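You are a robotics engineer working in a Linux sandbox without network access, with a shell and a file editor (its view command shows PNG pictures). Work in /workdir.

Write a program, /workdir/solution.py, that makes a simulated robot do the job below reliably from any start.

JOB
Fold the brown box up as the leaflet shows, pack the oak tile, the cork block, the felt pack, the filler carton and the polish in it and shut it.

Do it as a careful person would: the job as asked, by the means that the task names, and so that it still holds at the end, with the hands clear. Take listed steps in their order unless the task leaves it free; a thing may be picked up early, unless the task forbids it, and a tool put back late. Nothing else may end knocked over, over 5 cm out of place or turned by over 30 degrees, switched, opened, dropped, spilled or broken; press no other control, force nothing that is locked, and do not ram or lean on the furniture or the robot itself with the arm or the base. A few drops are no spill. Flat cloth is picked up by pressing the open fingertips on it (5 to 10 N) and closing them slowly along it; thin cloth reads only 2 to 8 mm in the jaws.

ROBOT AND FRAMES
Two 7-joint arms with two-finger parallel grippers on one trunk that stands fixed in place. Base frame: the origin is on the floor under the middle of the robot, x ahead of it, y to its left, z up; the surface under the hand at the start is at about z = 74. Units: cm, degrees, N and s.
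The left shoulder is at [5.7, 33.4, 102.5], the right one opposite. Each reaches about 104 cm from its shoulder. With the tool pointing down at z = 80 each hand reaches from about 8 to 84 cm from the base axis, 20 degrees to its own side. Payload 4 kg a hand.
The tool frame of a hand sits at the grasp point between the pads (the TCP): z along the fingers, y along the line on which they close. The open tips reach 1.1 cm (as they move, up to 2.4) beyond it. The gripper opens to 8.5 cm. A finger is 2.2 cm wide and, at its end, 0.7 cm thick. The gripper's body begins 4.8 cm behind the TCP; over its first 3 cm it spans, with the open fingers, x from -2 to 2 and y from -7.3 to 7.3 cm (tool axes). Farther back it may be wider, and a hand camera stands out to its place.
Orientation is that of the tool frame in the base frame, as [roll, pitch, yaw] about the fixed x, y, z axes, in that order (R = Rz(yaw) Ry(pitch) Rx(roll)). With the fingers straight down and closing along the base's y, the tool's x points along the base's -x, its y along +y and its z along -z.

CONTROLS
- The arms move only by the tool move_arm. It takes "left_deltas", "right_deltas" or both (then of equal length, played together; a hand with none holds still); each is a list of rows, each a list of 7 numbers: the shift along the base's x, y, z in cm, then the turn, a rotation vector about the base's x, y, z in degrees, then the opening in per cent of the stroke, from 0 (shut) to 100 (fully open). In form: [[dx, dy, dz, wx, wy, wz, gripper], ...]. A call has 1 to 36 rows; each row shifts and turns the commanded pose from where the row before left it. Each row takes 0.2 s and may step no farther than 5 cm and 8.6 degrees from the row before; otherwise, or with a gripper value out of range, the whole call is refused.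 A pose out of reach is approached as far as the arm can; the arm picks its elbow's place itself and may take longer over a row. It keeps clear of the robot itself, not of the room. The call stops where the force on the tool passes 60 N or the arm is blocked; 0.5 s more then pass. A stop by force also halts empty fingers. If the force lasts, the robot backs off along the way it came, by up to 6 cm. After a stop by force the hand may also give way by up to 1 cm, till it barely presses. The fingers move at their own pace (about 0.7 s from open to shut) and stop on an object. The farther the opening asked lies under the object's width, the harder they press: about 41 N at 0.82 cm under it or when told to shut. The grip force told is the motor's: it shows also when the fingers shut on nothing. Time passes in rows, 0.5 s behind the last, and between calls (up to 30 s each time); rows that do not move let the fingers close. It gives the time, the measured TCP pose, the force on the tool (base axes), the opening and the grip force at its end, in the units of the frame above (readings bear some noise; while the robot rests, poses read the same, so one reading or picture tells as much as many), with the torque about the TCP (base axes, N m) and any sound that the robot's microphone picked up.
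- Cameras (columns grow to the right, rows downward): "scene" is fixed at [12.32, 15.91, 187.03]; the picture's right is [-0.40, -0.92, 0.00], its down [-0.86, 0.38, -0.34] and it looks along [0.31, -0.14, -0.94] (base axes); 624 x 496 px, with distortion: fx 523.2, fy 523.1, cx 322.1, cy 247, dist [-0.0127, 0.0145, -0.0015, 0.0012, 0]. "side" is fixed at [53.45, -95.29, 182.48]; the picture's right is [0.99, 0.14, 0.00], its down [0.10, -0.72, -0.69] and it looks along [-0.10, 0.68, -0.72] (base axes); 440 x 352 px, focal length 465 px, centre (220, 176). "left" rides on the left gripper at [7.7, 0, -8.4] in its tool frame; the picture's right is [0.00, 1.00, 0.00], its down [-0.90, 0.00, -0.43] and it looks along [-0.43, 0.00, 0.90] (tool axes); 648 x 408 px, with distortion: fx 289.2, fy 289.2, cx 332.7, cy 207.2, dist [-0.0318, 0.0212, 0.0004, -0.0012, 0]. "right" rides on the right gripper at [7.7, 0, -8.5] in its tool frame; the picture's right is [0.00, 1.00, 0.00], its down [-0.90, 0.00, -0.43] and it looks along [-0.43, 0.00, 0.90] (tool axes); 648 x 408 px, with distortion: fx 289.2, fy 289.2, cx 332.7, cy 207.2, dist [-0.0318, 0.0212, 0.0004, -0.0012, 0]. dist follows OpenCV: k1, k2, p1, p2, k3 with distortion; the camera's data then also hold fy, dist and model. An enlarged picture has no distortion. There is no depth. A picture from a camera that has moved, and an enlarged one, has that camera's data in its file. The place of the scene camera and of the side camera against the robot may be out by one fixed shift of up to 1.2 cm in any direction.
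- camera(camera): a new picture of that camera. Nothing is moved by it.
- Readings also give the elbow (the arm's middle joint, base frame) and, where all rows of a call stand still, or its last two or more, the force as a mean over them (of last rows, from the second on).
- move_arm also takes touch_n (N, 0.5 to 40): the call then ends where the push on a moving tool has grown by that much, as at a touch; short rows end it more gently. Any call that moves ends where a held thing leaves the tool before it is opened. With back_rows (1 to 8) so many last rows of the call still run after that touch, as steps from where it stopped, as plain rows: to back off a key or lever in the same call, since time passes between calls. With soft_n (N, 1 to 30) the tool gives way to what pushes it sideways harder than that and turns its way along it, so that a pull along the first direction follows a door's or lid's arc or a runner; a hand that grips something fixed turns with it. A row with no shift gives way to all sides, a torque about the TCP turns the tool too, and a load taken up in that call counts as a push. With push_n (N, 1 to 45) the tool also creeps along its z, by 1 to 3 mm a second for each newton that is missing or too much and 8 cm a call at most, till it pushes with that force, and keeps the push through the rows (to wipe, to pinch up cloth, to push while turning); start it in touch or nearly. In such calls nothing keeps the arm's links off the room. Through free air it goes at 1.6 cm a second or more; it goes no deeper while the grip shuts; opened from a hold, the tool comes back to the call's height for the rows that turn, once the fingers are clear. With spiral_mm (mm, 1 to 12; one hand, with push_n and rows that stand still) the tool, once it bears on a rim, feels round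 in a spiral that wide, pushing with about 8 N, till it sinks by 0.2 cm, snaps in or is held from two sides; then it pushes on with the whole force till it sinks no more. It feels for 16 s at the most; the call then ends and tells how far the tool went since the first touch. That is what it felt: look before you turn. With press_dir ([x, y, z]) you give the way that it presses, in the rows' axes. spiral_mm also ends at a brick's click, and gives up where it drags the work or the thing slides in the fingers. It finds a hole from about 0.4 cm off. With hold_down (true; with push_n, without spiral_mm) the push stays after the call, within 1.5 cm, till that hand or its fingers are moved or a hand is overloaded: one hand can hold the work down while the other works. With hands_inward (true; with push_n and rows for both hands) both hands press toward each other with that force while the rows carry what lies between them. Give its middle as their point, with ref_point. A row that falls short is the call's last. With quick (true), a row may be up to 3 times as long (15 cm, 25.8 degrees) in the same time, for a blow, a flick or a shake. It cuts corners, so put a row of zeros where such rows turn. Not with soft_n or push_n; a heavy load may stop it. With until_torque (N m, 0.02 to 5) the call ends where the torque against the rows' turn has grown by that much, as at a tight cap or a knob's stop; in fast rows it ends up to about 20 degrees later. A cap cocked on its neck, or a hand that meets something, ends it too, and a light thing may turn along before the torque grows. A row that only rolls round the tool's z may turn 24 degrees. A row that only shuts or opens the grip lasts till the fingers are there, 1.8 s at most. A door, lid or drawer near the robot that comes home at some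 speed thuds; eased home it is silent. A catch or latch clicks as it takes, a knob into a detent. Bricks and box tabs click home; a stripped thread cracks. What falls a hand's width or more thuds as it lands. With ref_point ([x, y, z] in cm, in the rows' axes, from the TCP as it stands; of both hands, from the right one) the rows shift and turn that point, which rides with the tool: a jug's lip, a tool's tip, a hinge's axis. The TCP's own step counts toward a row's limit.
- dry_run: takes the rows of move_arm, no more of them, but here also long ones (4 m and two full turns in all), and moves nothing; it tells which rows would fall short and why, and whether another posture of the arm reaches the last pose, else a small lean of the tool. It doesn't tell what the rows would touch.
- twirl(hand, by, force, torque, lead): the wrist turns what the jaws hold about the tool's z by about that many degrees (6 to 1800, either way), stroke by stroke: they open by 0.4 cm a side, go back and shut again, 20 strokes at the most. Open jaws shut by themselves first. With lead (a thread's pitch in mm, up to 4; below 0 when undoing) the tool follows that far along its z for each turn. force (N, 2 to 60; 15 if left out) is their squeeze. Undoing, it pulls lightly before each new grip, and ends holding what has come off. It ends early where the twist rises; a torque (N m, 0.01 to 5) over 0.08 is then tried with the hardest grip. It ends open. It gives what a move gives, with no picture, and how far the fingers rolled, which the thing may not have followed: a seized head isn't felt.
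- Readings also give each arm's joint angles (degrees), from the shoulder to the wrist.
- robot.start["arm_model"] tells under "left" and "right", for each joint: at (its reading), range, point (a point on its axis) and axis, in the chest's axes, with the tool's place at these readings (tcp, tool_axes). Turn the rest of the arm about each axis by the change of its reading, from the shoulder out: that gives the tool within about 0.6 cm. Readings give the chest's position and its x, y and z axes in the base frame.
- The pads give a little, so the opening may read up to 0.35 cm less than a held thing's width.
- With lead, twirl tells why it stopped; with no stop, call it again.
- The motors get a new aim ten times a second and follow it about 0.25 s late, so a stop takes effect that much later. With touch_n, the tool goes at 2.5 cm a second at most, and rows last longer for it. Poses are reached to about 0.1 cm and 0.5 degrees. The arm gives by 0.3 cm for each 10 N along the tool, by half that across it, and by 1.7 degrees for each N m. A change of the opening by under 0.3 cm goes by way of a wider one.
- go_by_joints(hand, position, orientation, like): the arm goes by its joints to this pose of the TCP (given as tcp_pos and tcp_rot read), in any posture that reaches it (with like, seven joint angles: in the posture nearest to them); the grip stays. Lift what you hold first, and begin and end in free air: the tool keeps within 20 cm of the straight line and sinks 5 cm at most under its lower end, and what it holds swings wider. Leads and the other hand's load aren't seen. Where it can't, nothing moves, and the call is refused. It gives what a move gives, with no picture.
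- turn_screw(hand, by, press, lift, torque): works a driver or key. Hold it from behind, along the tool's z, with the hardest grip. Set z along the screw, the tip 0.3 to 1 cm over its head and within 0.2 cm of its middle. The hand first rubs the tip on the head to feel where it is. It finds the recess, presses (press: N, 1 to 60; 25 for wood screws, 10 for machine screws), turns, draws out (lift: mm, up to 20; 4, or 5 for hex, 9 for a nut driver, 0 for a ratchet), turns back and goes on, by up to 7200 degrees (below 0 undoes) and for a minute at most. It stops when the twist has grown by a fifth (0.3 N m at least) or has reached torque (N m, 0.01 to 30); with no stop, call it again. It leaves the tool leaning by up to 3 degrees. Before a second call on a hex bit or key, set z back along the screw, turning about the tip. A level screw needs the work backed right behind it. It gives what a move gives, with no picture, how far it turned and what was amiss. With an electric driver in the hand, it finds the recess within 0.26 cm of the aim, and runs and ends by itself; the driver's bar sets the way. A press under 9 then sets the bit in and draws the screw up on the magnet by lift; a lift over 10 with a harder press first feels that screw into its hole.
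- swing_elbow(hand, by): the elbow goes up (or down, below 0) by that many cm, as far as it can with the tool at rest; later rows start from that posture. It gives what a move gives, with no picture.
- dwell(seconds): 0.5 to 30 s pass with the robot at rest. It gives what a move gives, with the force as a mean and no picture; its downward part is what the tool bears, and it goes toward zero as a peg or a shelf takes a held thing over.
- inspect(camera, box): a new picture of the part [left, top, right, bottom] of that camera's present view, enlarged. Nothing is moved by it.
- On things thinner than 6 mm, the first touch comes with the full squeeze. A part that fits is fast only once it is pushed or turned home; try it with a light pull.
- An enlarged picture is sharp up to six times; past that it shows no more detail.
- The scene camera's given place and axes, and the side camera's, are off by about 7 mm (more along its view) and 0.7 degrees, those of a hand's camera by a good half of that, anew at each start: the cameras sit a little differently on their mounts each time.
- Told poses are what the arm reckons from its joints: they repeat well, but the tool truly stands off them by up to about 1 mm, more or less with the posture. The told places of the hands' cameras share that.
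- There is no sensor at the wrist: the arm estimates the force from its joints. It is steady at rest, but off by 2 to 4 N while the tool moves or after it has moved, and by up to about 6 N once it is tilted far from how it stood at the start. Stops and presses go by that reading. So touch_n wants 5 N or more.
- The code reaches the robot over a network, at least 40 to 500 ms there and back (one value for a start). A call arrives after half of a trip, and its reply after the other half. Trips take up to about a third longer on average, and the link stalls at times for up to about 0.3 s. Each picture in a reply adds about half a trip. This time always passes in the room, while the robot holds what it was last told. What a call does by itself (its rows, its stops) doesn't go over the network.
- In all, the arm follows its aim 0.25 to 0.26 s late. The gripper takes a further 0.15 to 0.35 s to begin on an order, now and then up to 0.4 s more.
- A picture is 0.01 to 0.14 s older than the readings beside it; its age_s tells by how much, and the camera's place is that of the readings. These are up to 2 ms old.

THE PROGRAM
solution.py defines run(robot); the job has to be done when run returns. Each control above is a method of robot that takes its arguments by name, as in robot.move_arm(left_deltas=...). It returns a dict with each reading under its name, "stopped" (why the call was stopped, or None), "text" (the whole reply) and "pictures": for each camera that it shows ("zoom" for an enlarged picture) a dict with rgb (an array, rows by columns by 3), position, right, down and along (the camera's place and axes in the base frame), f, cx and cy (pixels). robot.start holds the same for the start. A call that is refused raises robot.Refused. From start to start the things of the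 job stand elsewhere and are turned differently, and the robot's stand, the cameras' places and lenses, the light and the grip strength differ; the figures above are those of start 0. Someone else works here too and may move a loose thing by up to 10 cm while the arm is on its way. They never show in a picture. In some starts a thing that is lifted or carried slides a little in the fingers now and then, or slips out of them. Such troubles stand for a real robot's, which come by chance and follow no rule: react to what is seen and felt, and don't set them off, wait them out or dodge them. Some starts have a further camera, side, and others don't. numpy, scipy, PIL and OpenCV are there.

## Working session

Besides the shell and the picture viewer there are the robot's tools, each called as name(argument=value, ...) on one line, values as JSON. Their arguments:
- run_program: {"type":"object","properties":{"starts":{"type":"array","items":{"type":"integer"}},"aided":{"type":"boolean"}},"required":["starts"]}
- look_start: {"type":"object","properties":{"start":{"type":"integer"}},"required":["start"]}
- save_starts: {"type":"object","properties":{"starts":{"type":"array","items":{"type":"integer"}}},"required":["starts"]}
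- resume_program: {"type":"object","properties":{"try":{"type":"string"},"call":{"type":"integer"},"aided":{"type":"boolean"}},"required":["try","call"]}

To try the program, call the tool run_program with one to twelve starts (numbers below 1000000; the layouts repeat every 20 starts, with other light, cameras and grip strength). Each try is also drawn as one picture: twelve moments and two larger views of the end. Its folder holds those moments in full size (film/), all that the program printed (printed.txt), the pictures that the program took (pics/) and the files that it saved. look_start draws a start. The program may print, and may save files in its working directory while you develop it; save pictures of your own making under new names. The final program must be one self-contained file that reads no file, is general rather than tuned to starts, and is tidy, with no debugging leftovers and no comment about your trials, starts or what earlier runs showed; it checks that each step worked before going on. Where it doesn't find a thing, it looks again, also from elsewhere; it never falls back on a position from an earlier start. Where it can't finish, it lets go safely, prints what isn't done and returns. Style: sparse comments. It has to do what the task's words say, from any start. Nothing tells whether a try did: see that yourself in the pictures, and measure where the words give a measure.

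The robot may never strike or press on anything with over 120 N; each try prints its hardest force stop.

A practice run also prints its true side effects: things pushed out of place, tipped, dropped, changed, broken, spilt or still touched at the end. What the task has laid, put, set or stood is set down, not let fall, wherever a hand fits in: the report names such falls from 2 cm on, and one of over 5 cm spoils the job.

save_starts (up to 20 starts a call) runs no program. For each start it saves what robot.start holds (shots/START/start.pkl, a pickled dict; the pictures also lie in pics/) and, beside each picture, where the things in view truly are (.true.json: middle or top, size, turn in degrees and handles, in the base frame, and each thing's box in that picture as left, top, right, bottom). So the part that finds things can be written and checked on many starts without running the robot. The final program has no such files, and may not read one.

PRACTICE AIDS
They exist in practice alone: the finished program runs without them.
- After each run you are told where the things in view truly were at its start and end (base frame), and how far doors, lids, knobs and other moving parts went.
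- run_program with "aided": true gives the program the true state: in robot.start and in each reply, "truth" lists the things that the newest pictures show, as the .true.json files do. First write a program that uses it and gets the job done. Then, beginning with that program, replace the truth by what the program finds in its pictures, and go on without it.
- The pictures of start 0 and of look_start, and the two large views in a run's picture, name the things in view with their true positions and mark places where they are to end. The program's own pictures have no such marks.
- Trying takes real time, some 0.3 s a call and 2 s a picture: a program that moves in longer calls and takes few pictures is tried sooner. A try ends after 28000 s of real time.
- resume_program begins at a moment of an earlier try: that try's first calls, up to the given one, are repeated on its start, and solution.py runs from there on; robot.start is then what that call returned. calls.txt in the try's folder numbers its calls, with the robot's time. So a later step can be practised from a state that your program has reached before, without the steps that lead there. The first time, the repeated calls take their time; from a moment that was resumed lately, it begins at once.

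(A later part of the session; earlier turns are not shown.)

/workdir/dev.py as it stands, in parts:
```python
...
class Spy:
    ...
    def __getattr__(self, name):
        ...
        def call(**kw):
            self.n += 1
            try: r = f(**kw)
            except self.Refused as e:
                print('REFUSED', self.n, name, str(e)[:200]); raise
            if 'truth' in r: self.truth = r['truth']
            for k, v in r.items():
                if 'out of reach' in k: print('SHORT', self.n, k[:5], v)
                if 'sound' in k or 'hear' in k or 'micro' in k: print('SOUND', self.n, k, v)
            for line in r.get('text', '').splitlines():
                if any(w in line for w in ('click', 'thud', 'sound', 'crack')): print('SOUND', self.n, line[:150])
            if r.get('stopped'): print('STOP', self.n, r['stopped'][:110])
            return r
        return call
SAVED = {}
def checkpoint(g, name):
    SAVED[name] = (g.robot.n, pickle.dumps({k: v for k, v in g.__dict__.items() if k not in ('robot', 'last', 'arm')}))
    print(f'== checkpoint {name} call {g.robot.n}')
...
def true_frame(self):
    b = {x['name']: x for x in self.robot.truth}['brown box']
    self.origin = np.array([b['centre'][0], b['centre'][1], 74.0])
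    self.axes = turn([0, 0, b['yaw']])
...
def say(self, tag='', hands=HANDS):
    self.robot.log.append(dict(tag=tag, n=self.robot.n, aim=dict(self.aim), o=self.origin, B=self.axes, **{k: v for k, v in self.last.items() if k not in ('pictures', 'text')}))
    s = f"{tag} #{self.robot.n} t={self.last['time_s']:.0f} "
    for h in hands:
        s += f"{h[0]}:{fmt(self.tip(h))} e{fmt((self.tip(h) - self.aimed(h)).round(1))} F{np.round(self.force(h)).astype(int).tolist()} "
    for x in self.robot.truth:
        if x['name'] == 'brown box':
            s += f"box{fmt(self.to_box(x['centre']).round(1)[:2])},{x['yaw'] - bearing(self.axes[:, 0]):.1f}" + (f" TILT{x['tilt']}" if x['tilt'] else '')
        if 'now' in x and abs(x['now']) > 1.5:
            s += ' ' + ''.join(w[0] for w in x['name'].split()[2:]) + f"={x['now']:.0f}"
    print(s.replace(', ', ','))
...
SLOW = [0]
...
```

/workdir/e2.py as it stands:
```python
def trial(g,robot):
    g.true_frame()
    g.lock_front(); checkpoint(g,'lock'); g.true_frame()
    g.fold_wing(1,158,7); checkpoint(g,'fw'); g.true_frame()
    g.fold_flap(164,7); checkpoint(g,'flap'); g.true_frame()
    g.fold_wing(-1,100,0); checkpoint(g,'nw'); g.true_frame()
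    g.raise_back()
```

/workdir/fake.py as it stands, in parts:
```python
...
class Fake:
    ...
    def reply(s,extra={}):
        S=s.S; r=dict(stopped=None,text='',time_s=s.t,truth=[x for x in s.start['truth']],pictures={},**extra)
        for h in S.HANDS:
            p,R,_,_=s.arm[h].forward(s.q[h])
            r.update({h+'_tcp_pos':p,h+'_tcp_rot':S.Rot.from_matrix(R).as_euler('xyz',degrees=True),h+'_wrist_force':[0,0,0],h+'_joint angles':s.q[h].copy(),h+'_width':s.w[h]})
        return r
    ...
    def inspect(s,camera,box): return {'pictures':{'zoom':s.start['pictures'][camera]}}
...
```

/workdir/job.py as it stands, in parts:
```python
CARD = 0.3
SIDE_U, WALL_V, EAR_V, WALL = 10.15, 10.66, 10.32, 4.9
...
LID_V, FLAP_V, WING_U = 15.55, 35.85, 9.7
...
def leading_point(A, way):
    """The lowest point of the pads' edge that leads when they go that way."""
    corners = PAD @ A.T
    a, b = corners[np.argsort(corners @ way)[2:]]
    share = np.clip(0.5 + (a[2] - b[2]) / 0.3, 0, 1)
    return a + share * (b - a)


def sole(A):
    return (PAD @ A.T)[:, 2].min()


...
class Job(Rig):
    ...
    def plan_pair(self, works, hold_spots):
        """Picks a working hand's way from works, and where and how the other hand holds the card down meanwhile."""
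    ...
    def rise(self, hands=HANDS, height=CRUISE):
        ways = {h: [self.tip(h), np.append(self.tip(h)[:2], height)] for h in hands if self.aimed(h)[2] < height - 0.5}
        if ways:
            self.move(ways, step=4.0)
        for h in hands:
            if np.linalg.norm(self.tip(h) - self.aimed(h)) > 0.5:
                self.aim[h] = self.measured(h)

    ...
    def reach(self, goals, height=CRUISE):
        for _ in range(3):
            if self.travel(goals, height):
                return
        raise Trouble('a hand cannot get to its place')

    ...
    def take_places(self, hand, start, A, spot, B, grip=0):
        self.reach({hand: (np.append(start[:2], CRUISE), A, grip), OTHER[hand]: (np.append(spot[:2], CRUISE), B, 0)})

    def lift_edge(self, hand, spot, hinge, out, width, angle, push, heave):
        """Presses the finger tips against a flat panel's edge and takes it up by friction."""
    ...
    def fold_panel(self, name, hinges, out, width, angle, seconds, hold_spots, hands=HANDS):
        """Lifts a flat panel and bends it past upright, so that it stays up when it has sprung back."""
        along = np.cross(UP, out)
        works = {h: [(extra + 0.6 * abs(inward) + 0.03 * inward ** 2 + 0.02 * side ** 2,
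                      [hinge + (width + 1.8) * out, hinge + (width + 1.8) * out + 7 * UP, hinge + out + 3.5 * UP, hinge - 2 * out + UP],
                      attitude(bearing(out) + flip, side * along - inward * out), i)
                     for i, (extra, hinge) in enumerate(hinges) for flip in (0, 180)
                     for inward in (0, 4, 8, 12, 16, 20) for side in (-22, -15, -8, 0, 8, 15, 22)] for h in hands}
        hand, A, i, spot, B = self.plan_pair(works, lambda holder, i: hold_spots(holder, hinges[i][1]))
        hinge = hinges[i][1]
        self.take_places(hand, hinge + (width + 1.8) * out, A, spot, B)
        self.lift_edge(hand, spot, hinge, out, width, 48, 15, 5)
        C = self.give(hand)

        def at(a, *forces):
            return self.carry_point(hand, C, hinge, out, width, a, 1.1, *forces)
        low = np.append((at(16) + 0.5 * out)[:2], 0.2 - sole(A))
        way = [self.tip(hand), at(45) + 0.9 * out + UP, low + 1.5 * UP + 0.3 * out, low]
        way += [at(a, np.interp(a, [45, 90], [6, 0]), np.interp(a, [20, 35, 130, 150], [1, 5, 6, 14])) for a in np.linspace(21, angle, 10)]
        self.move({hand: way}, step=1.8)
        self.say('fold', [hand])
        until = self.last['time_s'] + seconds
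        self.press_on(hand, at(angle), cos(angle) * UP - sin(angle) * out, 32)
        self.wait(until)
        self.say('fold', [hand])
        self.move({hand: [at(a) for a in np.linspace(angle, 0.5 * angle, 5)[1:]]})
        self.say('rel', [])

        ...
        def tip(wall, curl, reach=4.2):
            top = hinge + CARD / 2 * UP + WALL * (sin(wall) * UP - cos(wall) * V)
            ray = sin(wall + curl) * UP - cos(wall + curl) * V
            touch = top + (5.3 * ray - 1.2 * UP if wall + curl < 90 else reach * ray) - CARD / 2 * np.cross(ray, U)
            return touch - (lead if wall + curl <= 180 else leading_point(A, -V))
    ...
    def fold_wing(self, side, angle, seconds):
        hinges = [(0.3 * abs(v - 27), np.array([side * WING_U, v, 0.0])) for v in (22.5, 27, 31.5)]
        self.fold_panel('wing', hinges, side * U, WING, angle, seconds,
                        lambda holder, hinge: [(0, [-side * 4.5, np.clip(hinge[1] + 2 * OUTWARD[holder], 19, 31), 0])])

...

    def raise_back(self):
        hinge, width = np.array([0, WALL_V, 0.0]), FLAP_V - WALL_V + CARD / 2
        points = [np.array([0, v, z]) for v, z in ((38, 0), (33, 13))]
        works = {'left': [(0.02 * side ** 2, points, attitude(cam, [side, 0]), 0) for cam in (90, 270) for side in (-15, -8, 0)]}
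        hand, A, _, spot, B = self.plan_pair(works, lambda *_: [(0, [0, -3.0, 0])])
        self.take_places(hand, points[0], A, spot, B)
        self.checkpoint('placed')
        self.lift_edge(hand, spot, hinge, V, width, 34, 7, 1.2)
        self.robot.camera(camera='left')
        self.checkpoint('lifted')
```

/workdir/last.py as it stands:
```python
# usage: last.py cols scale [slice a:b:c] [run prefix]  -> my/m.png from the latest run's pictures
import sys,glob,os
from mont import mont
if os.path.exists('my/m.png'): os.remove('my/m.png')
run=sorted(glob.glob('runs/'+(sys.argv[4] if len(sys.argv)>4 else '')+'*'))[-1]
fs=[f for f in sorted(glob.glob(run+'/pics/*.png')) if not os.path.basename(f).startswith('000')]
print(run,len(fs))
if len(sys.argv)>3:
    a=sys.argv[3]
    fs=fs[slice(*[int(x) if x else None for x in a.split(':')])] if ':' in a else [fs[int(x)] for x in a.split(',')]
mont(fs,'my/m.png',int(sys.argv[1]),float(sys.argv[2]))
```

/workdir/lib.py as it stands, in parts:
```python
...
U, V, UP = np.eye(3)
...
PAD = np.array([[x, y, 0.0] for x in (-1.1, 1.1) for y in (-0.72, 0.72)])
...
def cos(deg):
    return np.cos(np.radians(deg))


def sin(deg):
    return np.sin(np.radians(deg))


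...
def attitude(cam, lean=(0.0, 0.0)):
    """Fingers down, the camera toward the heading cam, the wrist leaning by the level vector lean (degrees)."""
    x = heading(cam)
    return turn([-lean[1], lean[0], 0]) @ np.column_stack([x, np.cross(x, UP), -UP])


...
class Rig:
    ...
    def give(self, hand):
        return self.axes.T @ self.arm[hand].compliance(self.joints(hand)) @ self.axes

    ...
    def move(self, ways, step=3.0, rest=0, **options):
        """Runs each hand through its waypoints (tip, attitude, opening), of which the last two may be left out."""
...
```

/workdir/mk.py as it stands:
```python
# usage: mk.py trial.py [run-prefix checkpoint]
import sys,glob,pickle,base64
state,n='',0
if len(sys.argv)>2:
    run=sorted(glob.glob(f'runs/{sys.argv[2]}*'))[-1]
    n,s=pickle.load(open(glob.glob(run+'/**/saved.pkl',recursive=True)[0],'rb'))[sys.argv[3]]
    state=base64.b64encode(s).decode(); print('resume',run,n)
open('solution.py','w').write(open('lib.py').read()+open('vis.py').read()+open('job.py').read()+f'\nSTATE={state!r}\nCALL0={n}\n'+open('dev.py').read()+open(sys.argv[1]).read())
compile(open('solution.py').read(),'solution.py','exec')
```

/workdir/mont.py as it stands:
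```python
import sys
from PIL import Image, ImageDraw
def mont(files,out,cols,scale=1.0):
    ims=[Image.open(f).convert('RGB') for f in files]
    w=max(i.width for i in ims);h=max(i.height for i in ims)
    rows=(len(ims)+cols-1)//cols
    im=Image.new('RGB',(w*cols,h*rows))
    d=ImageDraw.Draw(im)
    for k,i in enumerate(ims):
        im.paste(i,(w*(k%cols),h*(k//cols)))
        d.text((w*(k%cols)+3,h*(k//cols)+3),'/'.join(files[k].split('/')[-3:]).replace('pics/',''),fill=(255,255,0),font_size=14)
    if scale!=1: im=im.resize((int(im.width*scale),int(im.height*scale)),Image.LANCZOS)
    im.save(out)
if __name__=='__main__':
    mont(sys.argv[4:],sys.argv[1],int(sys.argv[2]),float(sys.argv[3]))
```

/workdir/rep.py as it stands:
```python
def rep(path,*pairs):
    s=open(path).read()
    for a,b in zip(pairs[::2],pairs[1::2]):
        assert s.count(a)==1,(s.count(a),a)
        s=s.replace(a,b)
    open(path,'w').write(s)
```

```bash
cd /workdir
python3 - <<'E'
from rep import rep
s=open('job.py').read()
a=s.index("    def raise_back(self):")
s=s[:a]+'''    def lid_point(self, A, wall, lid, reach=None):
        """The tip's place behind the lid: under its far edge, or at reach cm from its crease."""
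        top = WALL_V * V + CARD / 2 * UP + WALL * (cos(wall) * V + sin(wall) * UP)
        ray = cos(wall + lid) * V + sin(wall + lid) * UP
        touch = top + (reach * ray if reach else (FLAP_V - LID_V) * ray + 2.0 * A[:, 2]) + CARD / 2 * np.cross(ray, U)
        corners = PAD @ A.T
        if reach:
            return touch - corners[np.argmax(corners @ np.cross(U, ray))] * [0, 1, 1]
        return touch - leading_point(A, -V)

    def raise_back(self):
        hinge, width = np.array([0, WALL_V, 0.0]), FLAP_V - WALL_V + CARD / 2
        points = [np.array([0, v, z]) for v, z in ((38, 0), (33, 13))]
        works = {'left': [(0.02 * side ** 2, points, attitude(cam, [side, 0]), 0) for cam in (90, 270) for side in (-15, -8, 0)]}
        hand, A, _, spot, B = self.plan_pair(works, lambda *_: [(0, [0, -5.0, 0])])
        B = attitude(180, [0, -20])
        self.take_places(hand, points[0], A, spot, B)
        self.lift_edge(hand, spot, hinge, V, width, 32, 6, 1.2)
        A = attitude(90, [0, 25])
        low = np.array([0, FLAP_V + 2.0, 1.0])
        self.move({hand: [self.tip(hand), np.array([0, 39, 12]), (low + 3 * UP, A), low]})
        self.say('rel', [hand])
        stages = (6, 6), (15, 10), (26, 12), (37, 12), (48, 12), (59, 12), (70, 12), (83, 13, 18), (91, 16, 14)
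        self.move({hand: [self.lid_point(A, *stage) for stage in stages]}, step=2.0, rest=25)
        self.say('up', [hand])
        self.move({hand: [self.lid_point(A, *stage) for stage in ((80, 10, 18), (66, 8), (54, 6), (42, 4))]})
        self.say('rel', [hand])

    def shut(self):
        hand, A, B = 'left', attitude(90, [0, 25]), attitude(270, [0, -25])
        self.reach({'right': (np.array([0, -11.0, 9]), B, 0)})
        spot = np.array([0, -10.4, WALL + CARD]) - (PAD @ B.T)[np.argmin((PAD @ B.T)[:, 2])] * [0, 1, 1]
        self.move({'right': [spot + UP, spot, spot - self.give('right') @ (20 * UP)]}, step=1.0)
        self.say('hold')
        self.checkpoint('held')
        stages = [(48, 8), (59, 12), (70, 12), (83, 13, 18)] + [(90, a, 14) for a in (16, 30, 42, 54, 66, 76, 82, 87, 91)]
        self.move({hand: [self.lid_point(A, *stage) for stage in stages]}, step=2.0, rest=25)
        self.robot.inspect(camera='side', box=[170,100,330,230])
        self.rise([hand], 18)
        self.say('rel')
        self.robot.inspect(camera='side', box=[170,100,330,230])
'''
open('job.py','w').write(s)
rep('job.py',"np.interp(a, [20, 35, 130, 150], [1, 5, 6, 14])","np.interp(a, [20, 35, 130], [1, 5, 7])",
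"spot = np.array([0, -10.4, WALL + CARD]) - (PAD @ B.T)[np.argmin((PAD @ B.T)[:, 2])] * [0, 1, 1]","spot = np.array([0, -11.2, WALL + CARD - 0.2])")
open('e2.py','w').write('''def trial(g,robot):
    g.true_frame()
    g.fold_wing(-1,160,7); checkpoint(g,'nw'); g.true_frame(); SLOW[:]=[9,13]
    g.raise_back(); checkpoint(g,'back'); g.true_frame()
    g.shut()
''')
rep('dev.py',"""            for line in r.get('text', '').splitlines():
                if any(w in line for w in ('click', 'thud', 'sound', 'crack')): print('SOUND', self.n, line[:150])
""","")
rep('dev.py',"if 'now' in x and abs(x['now']) > 1.5:","if 'now' in x and abs(x['now']) > 1.5 and not any(w in x['name'] for w in HIDE):","SAVED = {}","SAVED = {}; HIDE = []")
rep('e2.py',"    g.true_frame()\n    g.fold_wing","    g.true_frame(); HIDE[:]=['front','inner','top']\n    g.fold_wing")
E
python3 mk.py e2.py 026 flap
```

```text
resume runs/026_start6 96
```

resume_program(try="026_start6", call=96, aided=true)

```text
start 6: the program ran to its end; ended at 342 s after 47 calls; force stops 0; side effects: kit box front is still touched; kit box roll is still touched; picture: runs/027_start6/film.png
truly, at the start (base frame, cm): brown box middle [56.0, 3.6, 74.1], turned -7.0 degrees; oak tile middle [70.5, 50.8, 74.9], turned 162.0 degrees; brown box inside top [56.0, 3.8, 74.3], turned -7.0 degrees; cork block middle [50.4, 53.1, 74.9], turned 1.0 degrees; felt pack middle [41.2, -23.9, 74.9], turned -175.0 degrees; filler carton middle [61.7, -33.3, 74.8], turned -79.0 degrees; polish middle [43.1, -35.5, 74.9], turned -130.0 degrees; brown box left lid wing middle [47.8, 31.0, 74.1], turned to 0.0 degrees (shut 90.0, open 0.0); brown box lid middle [59.3, 29.2, 74.1], turned to 0.0 degrees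 (shut 90.0, open 0.0); brown box left back ear middle [45.2, 18.2, 74.1], turned to 0.0 degrees (shut 90.0, open 0.0); brown box left front ear middle [41.8, -7.9, 74.1], turned to -0.0 degrees (shut 90.0, open 0.0); brown box back wall middle [57.7, 16.7, 74.1], turned to -0.0 degrees (shut 90.0, open 0.0); brown box inner wall middle [53.7, -14.9, 74.1], turned to 0.0 degrees (shut 90.0, open 0.0); brown box lid flap middle [60.8, 41.2, 74.1], turned to 0.0 degrees (shut 90.0, open 0.0); brown box wall top middle [54.0, -12.1, 74.1], turned to 0.0 degrees (shut 90.0, open 0.0); brown box front wall middle [54.4, -9.4, 74.1], turned to -0.0 degrees (shut 90.0, open 0.0)
truly, at the end (base frame, cm): brown box middle [55.7, 3.1, 74.2], turned -7.0 degrees; oak tile middle [70.5, 50.8, 74.9], turned 162.0 degrees; brown box inside top [55.7, 3.3, 74.4], turned -7.0 degrees; cork block middle [50.4, 53.1, 74.9], turned 1.0 degrees; felt pack middle [41.2, -23.9, 74.9], turned -175.0 degrees; filler carton middle [61.7, -33.3, 74.8], turned -79.0 degrees; polish middle [43.1, -35.5, 74.9], turned -130.0 degrees; brown box wall top middle [54.4, -7.2, 79.0], turned to 94.9 degrees (shut 90.0, open 0.0); brown box front wall middle [54.3, -7.5, 76.6], turned to 89.5 degrees (shut 90.0, open 0.0); brown box inner wall middle [54.4, -6.8, 76.6], turned to 84.3 degrees (shut 90.0, open 0.0); brown box left front ear middle [47.2, -6.2, 76.6], turned to 89.6 degrees (shut 90.0, open 0.0); brown box right front ear middle [61.5, -8.1, 76.6], turned to 89.6 degrees (shut 90.0, open 0.0); brown box left side middle [45.6, 4.4, 76.7], turned to 90.5 degrees (shut 90.0, open 0.0); brown box right side middle [65.7, 1.8, 76.7], turned to 90.5 degrees (shut 90.0, open 0.0); brown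 box right back ear middle [64.3, 12.3, 76.7], turned to 91.6 degrees (shut 90.0, open 0.0); brown box left back ear middle [49.7, 14.1, 76.7], turned to 93.0 degrees (shut 90.0, open 0.0)
truly, parts that move: brown box left lid wing turns from 90 (shut) to 0 (open) degrees: 0 at the start, 0 to 161.7 on the way, 95.8 at the end; brown box lid turns from 90 (shut) to 0 (open) degrees: 0 at the start, -0.5 to 24.4 on the way, 3.8 at the end; brown box left back ear turns from 90 (shut) to 0 (open) degrees: 0 at the start, 0 to 93.2 on the way, 93 at the end; brown box left front ear turns from 90 (shut) to 0 (open) degrees: -0 at the start, -0 to 92.7 on the way, 89.6 at the end; brown box back wall turns from 90 (shut) to 0 (open) degrees: -0 at the start, -0.2 to 0.5 on the way, -0.1 at the end; brown box inner wall turns from 90 (shut) to 0 (open) degrees: 0 at the start, 0 to 109 on the way, 84.3 at the end; brown box lid flap turns from 90 (shut) to 0 (open) degrees: 0 at the start, 0 to 172 on the way, 102.4 at the end; brown box wall top turns from 90 (shut) to 0 (open) degrees: 0 at the start, 0 to 97.8 on the way, 94.9 at the end
292 l:[-0.02,24.24,19.07] e[-0.0,-0.1,0.1] F[-1,2,-1] box[-0.1,-0.1],0.0 rs=90 ls=90 rbe=92 lbe=93
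 s5 #118 t=293 l:[-0.08,19.98,21.27] e[-0.1,-0.1,0.1] F[-1,2,1] box[-0.1,-0.1],0.0 rs=90 ls=90 rbe=92 lbe=93
 s6 #119 t=295 l:[-0.03,15.38,22.52] e[-0.0,-0.1,-0.0] F[0,1,1] box[-0.1,-0.1],0.0 rs=90 ls=90 rbe=92 lbe=93
 s7 #120 t=296 l:[-0.08,10.48,22.47] e[-0.1,-0.0,0.0] F[1,1,1] box[-0.1,-0.1],0.0 rs=90 ls=90 rbe=92 lbe=93
 s8 #121 t=302 l:[-0.06,7.5,18.03] e[-0.1,-0.1,0.0] F[-1,2,1] box[-0.1,-0.1],0.0 rs=90 ls=90 rbe=92 lbe=93
up #121 t=302 l:[-0.06,7.5,18.03] e[-0.1,-0.1,0.0] F[-1,2,1] box[-0.1,-0.1],0.0 rs=90 ls=90 rbe=92 lbe=93
rel #122 t=304 l:[0.03,28.57,15.65] e[0.0,-0.1,0.0] F[1,0,2] box[-0.1,-0.1],0.0 rs=90 ls=90 lf=102 rbe=92
== checkpoint back call 122
elbow right -24.49
hold #127 t=319 l:[0.07,28.64,15.64] e[-0.0,-0.1,-0.0] F[0,1,1] r:[-0.05,-11.13,4.95] e[0.3,0.4,1.2] F[-1,0,22] box[-0.1,-0.2],1.0 lf=102 ls=90 rs=90 l=4
== checkpoint held call 127
 s0 #128 t=320 l:[0.02,25.41,18.28] e[0.0,-0.2,0.0] F[0,3,0] box[-0.1,-0.2],1.0 ls=90 rs=90 lf=102 l=4
 s1 #129 t=322 l:[-0.04,19.92,21.24] e[-0.0,-0.2,0.0] F[1,2,0] box[-0.1,-0.2],1.0 ls=90 rs=90 rlw=102 l=4
 s2 #130 t=323 l:[0.0,15.26,22.6] e[0.0,-0.2,0.0] F[-1,2,0] box[-0.1,-0.2],1.0 ls=90 rs=90 lbe=93 rbe=92
 s3 #131 t=325 l:[0.01,10.48,22.47] e[0.0,-0.0,0.0] F[0,0,2] box[-0.1,-0.2],1.0 ls=90 rs=90 rbe=92 lbe=93
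 s4 #132 t=327 l:[0.0,7.72,18.15] e[0.0,-0.2,0.1] F[0,1,0] box[-0.1,-0.2],1.0 ls=90 rs=90 rbe=92 lbe=93
 s5 #133 t=328 l:[-0.01,4.61,16.85] e[-0.0,-0.2,0.1] F[-1,0,2] box[-0.1,-0.2],1.0 ls=90 rs=90 rbe=92 lbe=93
 s6 #134 t=329 l:[0.02,2.22,15.14] e[0.0,-0.2,0.1] F[1,2,0] box[-0.1,-0.2],1.0 ls=90 rs=90 rbe=92 lbe=93
 s7 #135 t=330 l:[0.01,0.28,12.97] e[0.0,-0.1,0.0] F[0,2,2] box[-0.1,-0.2],1.0 rs=90 ls=90 rbe=92 lbe=93
 s8 #136 t=331 l:[0.1,-3.2,11.39] e[0.1,-0.1,0.0] F[1,2,0] box[-0.1,-0.2],1.0 rs=90 ls=90 rbe=92 lbe=93
 s9 #137 t=332 l:[-0.03,-4.05,9.12] e[-0.0,-0.2,0.1] F[0,1,3] box[-0.1,-0.2],1.0 rs=90 ls=90 lbe=93 rbe=92
 s10 #138 t=333 l:[0.05,-4.33,7.67] e[0.1,-0.2,0.1] F[0,1,3] box[-0.1,-0.2],1.0 rs=90 ls=90 rbe=92 lbe=93
 s11 #139 t=334 l:[-0.02,-4.47,6.41] e[-0.0,-0.2,0.0] F[2,0,1] box[-0.1,-0.2],1.0 rs=90 ls=90 rbe=92 lbe=93
 s12 #140 t=339 l:[0.02,-4.46,5.52] e[0.0,-0.1,0.1] F[0,1,2] box[-0.1,-0.2],1.0 rs=90 ls=90 rbe=92 lbe=93
rel #142 t=342 l:[0.04,-4.68,18.02] e[0.0,-0.2,0.0] F[0,1,1] r:[-0.05,-11.16,4.94] e[0.3,0.3,1.2] F[-1,1,22] box[-0.1,-0.2],1.0 ls=90 rs=90 rbe=92 lbe=93
```

```bash
cd /workdir && sed -n 5,24p runs/027*/printed.txt | cut -c1-190; python3 last.py 2 0.7 -2:
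```

```text
fold #103 t=256 r:[-8.17,23.2,1.28] e[-0.3,0.2,0.4] F[-5,1,6] box[0.0,0.0],0.0 llw=160 rlw=102 lf=102 lbe=93 rbe=92 ls=90 rs=90
fold #104 t=264 r:[-8.13,23.19,1.25] e[-0.3,0.2,0.3] F[-5,2,5] box[0.0,0.0],0.0 llw=162 rlw=102 lf=102 lbe=93 rbe=92 ls=90 rs=90
rel #105 t=266 box[0.0,0.0],0.0 rlw=102 llw=96 lf=102 lbe=93 rbe=92 ls=90 rs=90
== checkpoint nw call 105
plan (0.00 left A(90;-0,-0) 0 [0.0,-5.0,0.0] A(180;-0,-0))
down #109 t=275 l:[0.01,37.72,0.01] e[0.0,-0.1,0.2] F[0,0,5] r:[0.23,-4.9,0.98] e[1.0,0.6,3.2] F[4,3,47] box[-0.1,-0.1],0.0 lf=102 rs=90 ls=90
in #110 t=276 l:[-0.02,36.9,0.05] e[-0.1,0.5,0.1] F[3,9,0] r:[0.22,-4.91,0.95] e[1.0,0.6,3.1] F[3,4,47] box[-0.1,-0.1],0.0 lf=102 rs=90 ls=90
lift #111 t=283 l:[-0.09,32.71,13.27] e[-0.1,0.1,0.1] F[2,4,0] r:[0.2,-4.92,0.94] e[1.0,0.6,3.1] F[4,3,47] box[-0.1,-0.1],1.0 lf=102 rs=90 ls=90 l=24
rel #112 t=285 l:[0.01,37.69,1.04] e[0.0,-0.2,0.0] F[0,1,1] box[-0.1,-0.1],1.0 lf=102 rs=90 ls=90 l=3
 s0 #113 t=286 l:[-0.02,35.54,2.56] e[-0.0,-0.0,0.1] F[0,4,0] box[-0.1,-0.1],1.0 lf=127 rs=90 l=5 ls=90
 s1 #114 t=288 l:[-0.03,33.89,7.62] e[-0.0,-0.1,0.0] F[0,1,1] box[-0.1,-0.1],1.0 lf=102 rs=90 ls=90 l=5
 s2 #115 t=290 l:[-0.05,31.24,12.46] e[-0.0,-0.1,0.1] F[0,1,0] box[-0.1,-0.1],0.0 rs=90 lf=102 ls=90 l=5
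 s3 #116 t=291 l:[-0.01,28.06,16.08] e[-0.0,-0.1,0.0] F[1,1,0] box[-0.1,-0.1],0.0 rs=90 ls=90 lf=102 rbe=92
 s4 #117 t=292 l:[-0.02,24.24,19.07] e[-0.0,-0.1,0.1] F[-1,2,-1] box[-0.1,-0.1],0.0 rs=90 ls=90 rbe=92 lbe=93
 s5 #118 t=293 l:[-0.08,19.98,21.27] e[-0.1,-0.1,0.1] F[-1,2,1] box[-0.1,-0.1],0.0 rs=90 ls=90 rbe=92 lbe=93
 s6 #119 t=295 l:[-0.03,15.38,22.52] e[-0.0,-0.1,-0.0] F[0,1,1] box[-0.1,-0.1],0.0 rs=90 ls=90 rbe=92 lbe=93
 s7 #120 t=296 l:[-0.08,10.48,22.47] e[-0.1,-0.0,0.0] F[1,1,1] box[-0.1,-0.1],0.0 rs=90 ls=90 rbe=92 lbe=93
 s8 #121 t=302 l:[-0.06,7.5,18.03] e[-0.1,-0.1,0.0] F[-1,2,1] box[-0.1,-0.1],0.0 rs=90 ls=90 rbe=92 lbe=93
up #121 t=302 l:[-0.06,7.5,18.03] e[-0.1,-0.1,0.0] F[-1,2,1] box[-0.1,-0.1],0.0 rs=90 ls=90 rbe=92 lbe=93
rel #122 t=304 l:[0.03,28.57,15.65] e[0.0,-0.1,0.0] F[1,0,2] box[-0.1,-0.1],0.0 rs=90 ls=90 lf=102 rbe=92
runs/027_start6 2
```

View /workdir/my/m.png

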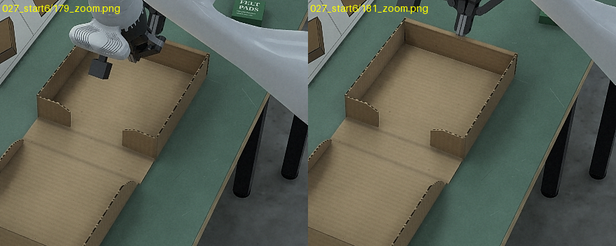

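```bash
cd /workdir
python3 - <<'E'
from rep import rep
rep('job.py',"[(0, [0, -5.0, 0])])\n        B = attitude(180, [0, -20])","[(0, [0, -3.5, 0])])\n        B = attitude(180, [0, -18])",
"width, 32, 6, 1.2)","width, 50, 6, 1.2)",
"low = np.array([0, FLAP_V + 2.0, 1.0])","low = np.array([0, FLAP_V + 2.0, 0.15 - sole(A)])",
"[self.tip(hand), np.array([0, 39, 12]), (low + 3 * UP, A), low]","[self.tip(hand), np.array([0, 34, 17]), np.array([0, 38, 11]), (low + 3 * UP, A), low, low - 2.5 * V]",
"stages = (6, 6), (15, 10),","stages = (8, 8), (16, 10),")
open('e2.py','w').write('''def trial(g,robot):
    g.true_frame(); HIDE[:]=['front','inner','top','side','ear']; SLOW[:]=[13]
    g.raise_back(); checkpoint(g,'back'); g.true_frame()
    g.shut()
''')
E
python3 mk.py e2.py 027 nw
```

```text
resume runs/027_start6 105
```

resume_program(try="027_start6", call=105, aided=true)

```text
start 6: the program ran to its end; ended at 332 s after 27 calls; force stops 1, the hardest at 73 N; side effects: kit box front is still touched; kit box roll is still touched; kit box lid is still touched; picture: runs/028_start6/film.png
truly, at the start (base frame, cm): brown box middle [56.0, 3.6, 74.1], turned -7.0 degrees; oak tile middle [70.5, 50.8, 74.9], turned 162.0 degrees; brown box inside top [56.0, 3.8, 74.3], turned -7.0 degrees; cork block middle [50.4, 53.1, 74.9], turned 1.0 degrees; felt pack middle [41.2, -23.9, 74.9], turned -175.0 degrees; filler carton middle [61.7, -33.3, 74.8], turned -79.0 degrees; polish middle [43.1, -35.5, 74.9], turned -130.0 degrees; brown box left lid wing middle [47.8, 31.0, 74.1], turned to 0.0 degrees (shut 90.0, open 0.0); brown box lid middle [59.3, 29.2, 74.1], turned to 0.0 degrees (shut 90.0, open 0.0); brown box left back ear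 middle [45.2, 18.2, 74.1], turned to 0.0 degrees (shut 90.0, open 0.0); brown box left front ear middle [41.8, -7.9, 74.1], turned to -0.0 degrees (shut 90.0, open 0.0); brown box back wall middle [57.7, 16.7, 74.1], turned to -0.0 degrees (shut 90.0, open 0.0); brown box inner wall middle [53.7, -14.9, 74.1], turned to 0.0 degrees (shut 90.0, open 0.0); brown box lid flap middle [60.8, 41.2, 74.1], turned to 0.0 degrees (shut 90.0, open 0.0); brown box wall top middle [54.0, -12.1, 74.1], turned to 0.0 degrees (shut 90.0, open 0.0); brown box front wall middle [54.4, -9.4, 74.1], turned to -0.0 degrees (shut 90.0, open 0.0)
truly, at the end (base frame, cm): brown box middle [56.8, 2.0, 74.1], turned -13.0 degrees; oak tile middle [70.5, 50.8, 74.9], turned 162.0 degrees; cork block middle [50.4, 53.1, 74.9], turned 1.0 degrees; felt pack middle [41.2, -23.9, 74.9], turned -175.0 degrees; filler carton middle [61.7, -33.3, 74.8], turned -79.0 degrees; polish middle [43.1, -35.5, 74.9], turned -130.0 degrees; brown box wall top middle [54.4, -8.1, 79.0], turned to 93.2 degrees (shut 90.0, open 0.0); brown box front wall middle [54.4, -8.4, 76.6], turned to 89.5 degrees (shut 90.0, open 0.0); brown box inner wall middle [54.5, -7.7, 76.6], turned to 86.0 degrees (shut 90.0, open 0.0); brown box lid flap middle [56.7, 1.7, 93.8], turned to 102.0 degrees (shut 90.0, open 0.0); brown box lid middle [58.3, 8.7, 86.9], turned to 59.5 degrees (shut 90.0, open 0.0); brown box left lid wing middle [48.7, 9.1, 86.1], turned to 96.5 degrees (shut 90.0, open 0.0); brown box right lid wing middle [67.0, 4.9, 86.1], turned to 102.2 degrees (shut 90.0, open 0.0); brown box right side middle [66.6, -0.2, 76.6], turned to 91.6 degrees (shut 90.0, open 0.0); brown box left side middle [46.9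, 4.3, 76.6], turned to 91.6 degrees (shut 90.0, open 0.0); brown box back wall middle [59.4, 13.4, 76.4], turned to 65.4 degrees (shut 90.0, open 0.0)
truly, parts that move: brown box left lid wing turns from 90 (shut) to 0 (open) degrees: 0 at the start, 0 to 161.7 on the way, 96.5 at the end; brown box lid turns from 90 (shut) to 0 (open) degrees: 0 at the start, 0 to 62.8 on the way, 59.5 at the end; brown box left back ear turns from 90 (shut) to 0 (open) degrees: 0 at the start, 0 to 113.3 on the way, 96.9 at the end; brown box left front ear turns from 90 (shut) to 0 (open) degrees: -0 at the start, -0 to -0 on the way, -0 at the end; brown box back wall turns from 90 (shut) to 0 (open) degrees: -0 at the start, -0.2 to 65.5 on the way, 65.4 at the end; brown box inner wall turns from 90 (shut) to 0 (open) degrees: 0 at the start, 0 to 86 on the way, 86 at the end; brown box lid flap turns from 90 (shut) to 0 (open) degrees: 0 at the start, 0 to 102.4 on the way, 102 at the end; brown box wall top turns from 90 (shut) to 0 (open) degrees: 0 at the start, 0 to 93.5 on the way, 93.2 at the end
plan (0.00 left A(90;-0,-0) 0 [0.0,-3.5,0.0] A(180;-0,-0))
down #109 t=276 l:[-0.04,37.65,0.02] e[-0.0,-0.2,0.2] F[2,0,5] r:[0.12,-3.46,0.26] e[0.9,0.6,2.5] F[1,0,37] box[0.0,0.0],0.0 lf=102 rlw=102 llw=96
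in #110 t=278 l:[-0.01,36.94,0.05] e[-0.0,0.5,0.1] F[1,10,1] r:[0.12,-3.46,0.26] e[0.9,0.6,2.5] F[1,0,37] box[0.0,0.0],0.0 lf=102 rlw=102 llw=96
lift #112 t=288 l:[-0.12,27.37,19.01] e[-0.1,-0.2,-0.0] F[2,1,0] r:[0.09,-3.48,0.25] e[0.9,0.6,2.5] F[0,-1,40] box[-0.1,-0.1],0.0 lf=102 l=5 rlw=102
rel #113 t=291 l:[0.06,36.26,0.65] e[0.1,0.9,0.0] F[1,15,1] box[-0.1,-0.1],0.0 lf=102 l=5 rlw=102 llw=96
up #115 t=303 l:[-0.07,7.48,18.02] e[-0.1,-0.1,0.0] F[0,3,3] box[-0.1,-0.1],0.0 lf=102 l=57 rlw=102 llw=96 bw=58
rel #116 t=305 l:[0.01,28.45,15.64] e[0.0,-0.2,-0.0] F[0,0,2] box[-0.1,-0.1],0.0 lf=102 l=26 rlw=102 llw=96
== checkpoint back call 116
elbow right -24.64
hold #121 t=320 l:[0.09,28.61,15.61] e[0.0,-0.2,-0.0] F[0,2,1] r:[-0.06,-11.27,4.78] e[0.3,0.2,1.1] F[1,0,20] box[0.0,0.0],0.0 lf=102 l=26 rlw=102 llw=96 bw=24
== checkpoint held call 121
 s0 #122 t=321 l:[-0.04,25.35,18.25] e[-0.0,-0.2,-0.0] F[1,1,1] box[0.0,0.0],0.0 lf=102 l=30 rlw=102 llw=96 bw=30
 s1 #123 t=323 l:[0.03,19.88,21.22] e[0.0,-0.2,0.0] F[0,1,1] box[0.0,0.0],0.0 TILT1 lf=102 l=37 rlw=102 llw=96 bw=39
 s2 #124 t=324 l:[0.03,15.27,22.57] e[0.0,-0.2,0.0] F[-1,1,1] box[0.0,0.0],0.0 TILT1 lf=102 l=43 rlw=102 llw=96 bw=46
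 s3 #125 t=325 l:[-0.02,10.27,22.42] e[-0.0,-0.3,-0.0] F[1,2,2] box[0.0,0.0],0.0 TILT1 lf=102 l=50 rlw=102 llw=96 bw=52
 s4 #126 t=327 l:[0.02,7.73,18.12] e[0.0,-0.2,0.0] F[1,1,1] box[0.0,0.0],0.0 lf=102 l=60 rlw=102 llw=96 bw=56
 s5 #127 t=328 l:[0.04,5.13,17.4] e[0.0,0.3,0.6] F[-4,12,11] box[0.1,0.0],0.0 TILT1 lf=102 l=63 rlw=103 llw=98 bw=61
 s6 #128 t=329 l:[0.92,4.09,17.0] e[0.9,1.7,1.9] F[-2,29,33] box[0.7,-0.6],-3.0 lf=102 l=62 llw=99 rlw=105 bw=63
STOP 129 stopped in row 2 (left hand): the force on the tool passed its limit at 73 N (the readings are from after the 
 s7 #129 t=330 l:[1.43,3.29,16.87] e[0.0,0.0,0.0] F[-1,3,7] box[1.2,-1.1],-5.0 lf=102 l=61 llw=100 rlw=104 bw=65
rel #131 t=332 l:[1.39,3.17,17.85] e[-0.0,-0.1,-0.2] F[1,2,0] r:[0.11,-12.25,4.88] e[0.0,-0.0,-0.0] F[-1,-1,5] box[1.2,-1.1],-5.0 lf=102 l=60 llw=96 rlw=102 bw=65
```

```bash
cd /workdir && head -8 runs/028*/printed.txt | cut -c1-190; python3 last.py 2 0.9 -2:
```

```text
plan (0.00 left A(90;-0,-0) 0 [0.0,-3.5,0.0] A(180;-0,-0))
down #109 t=276 l:[-0.04,37.65,0.02] e[-0.0,-0.2,0.2] F[2,0,5] r:[0.12,-3.46,0.26] e[0.9,0.6,2.5] F[1,0,37] box[0.0,0.0],0.0 lf=102 rlw=102 llw=96
in #110 t=278 l:[-0.01,36.94,0.05] e[-0.0,0.5,0.1] F[1,10,1] r:[0.12,-3.46,0.26] e[0.9,0.6,2.5] F[1,0,37] box[0.0,0.0],0.0 lf=102 rlw=102 llw=96
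lift #112 t=288 l:[-0.12,27.37,19.01] e[-0.1,-0.2,-0.0] F[2,1,0] r:[0.09,-3.48,0.25] e[0.9,0.6,2.5] F[0,-1,40] box[-0.1,-0.1],0.0 lf=102 l=5 rlw=102
rel #113 t=291 l:[0.06,36.26,0.65] e[0.1,0.9,0.0] F[1,15,1] box[-0.1,-0.1],0.0 lf=102 l=5 rlw=102 llw=96
up #115 t=303 l:[-0.07,7.48,18.02] e[-0.1,-0.1,0.0] F[0,3,3] box[-0.1,-0.1],0.0 lf=102 l=57 rlw=102 llw=96 bw=58
rel #116 t=305 l:[0.01,28.45,15.64] e[0.0,-0.2,-0.0] F[0,0,2] box[-0.1,-0.1],0.0 lf=102 l=26 rlw=102 llw=96
== checkpoint back call 116
runs/028_start6 2
```

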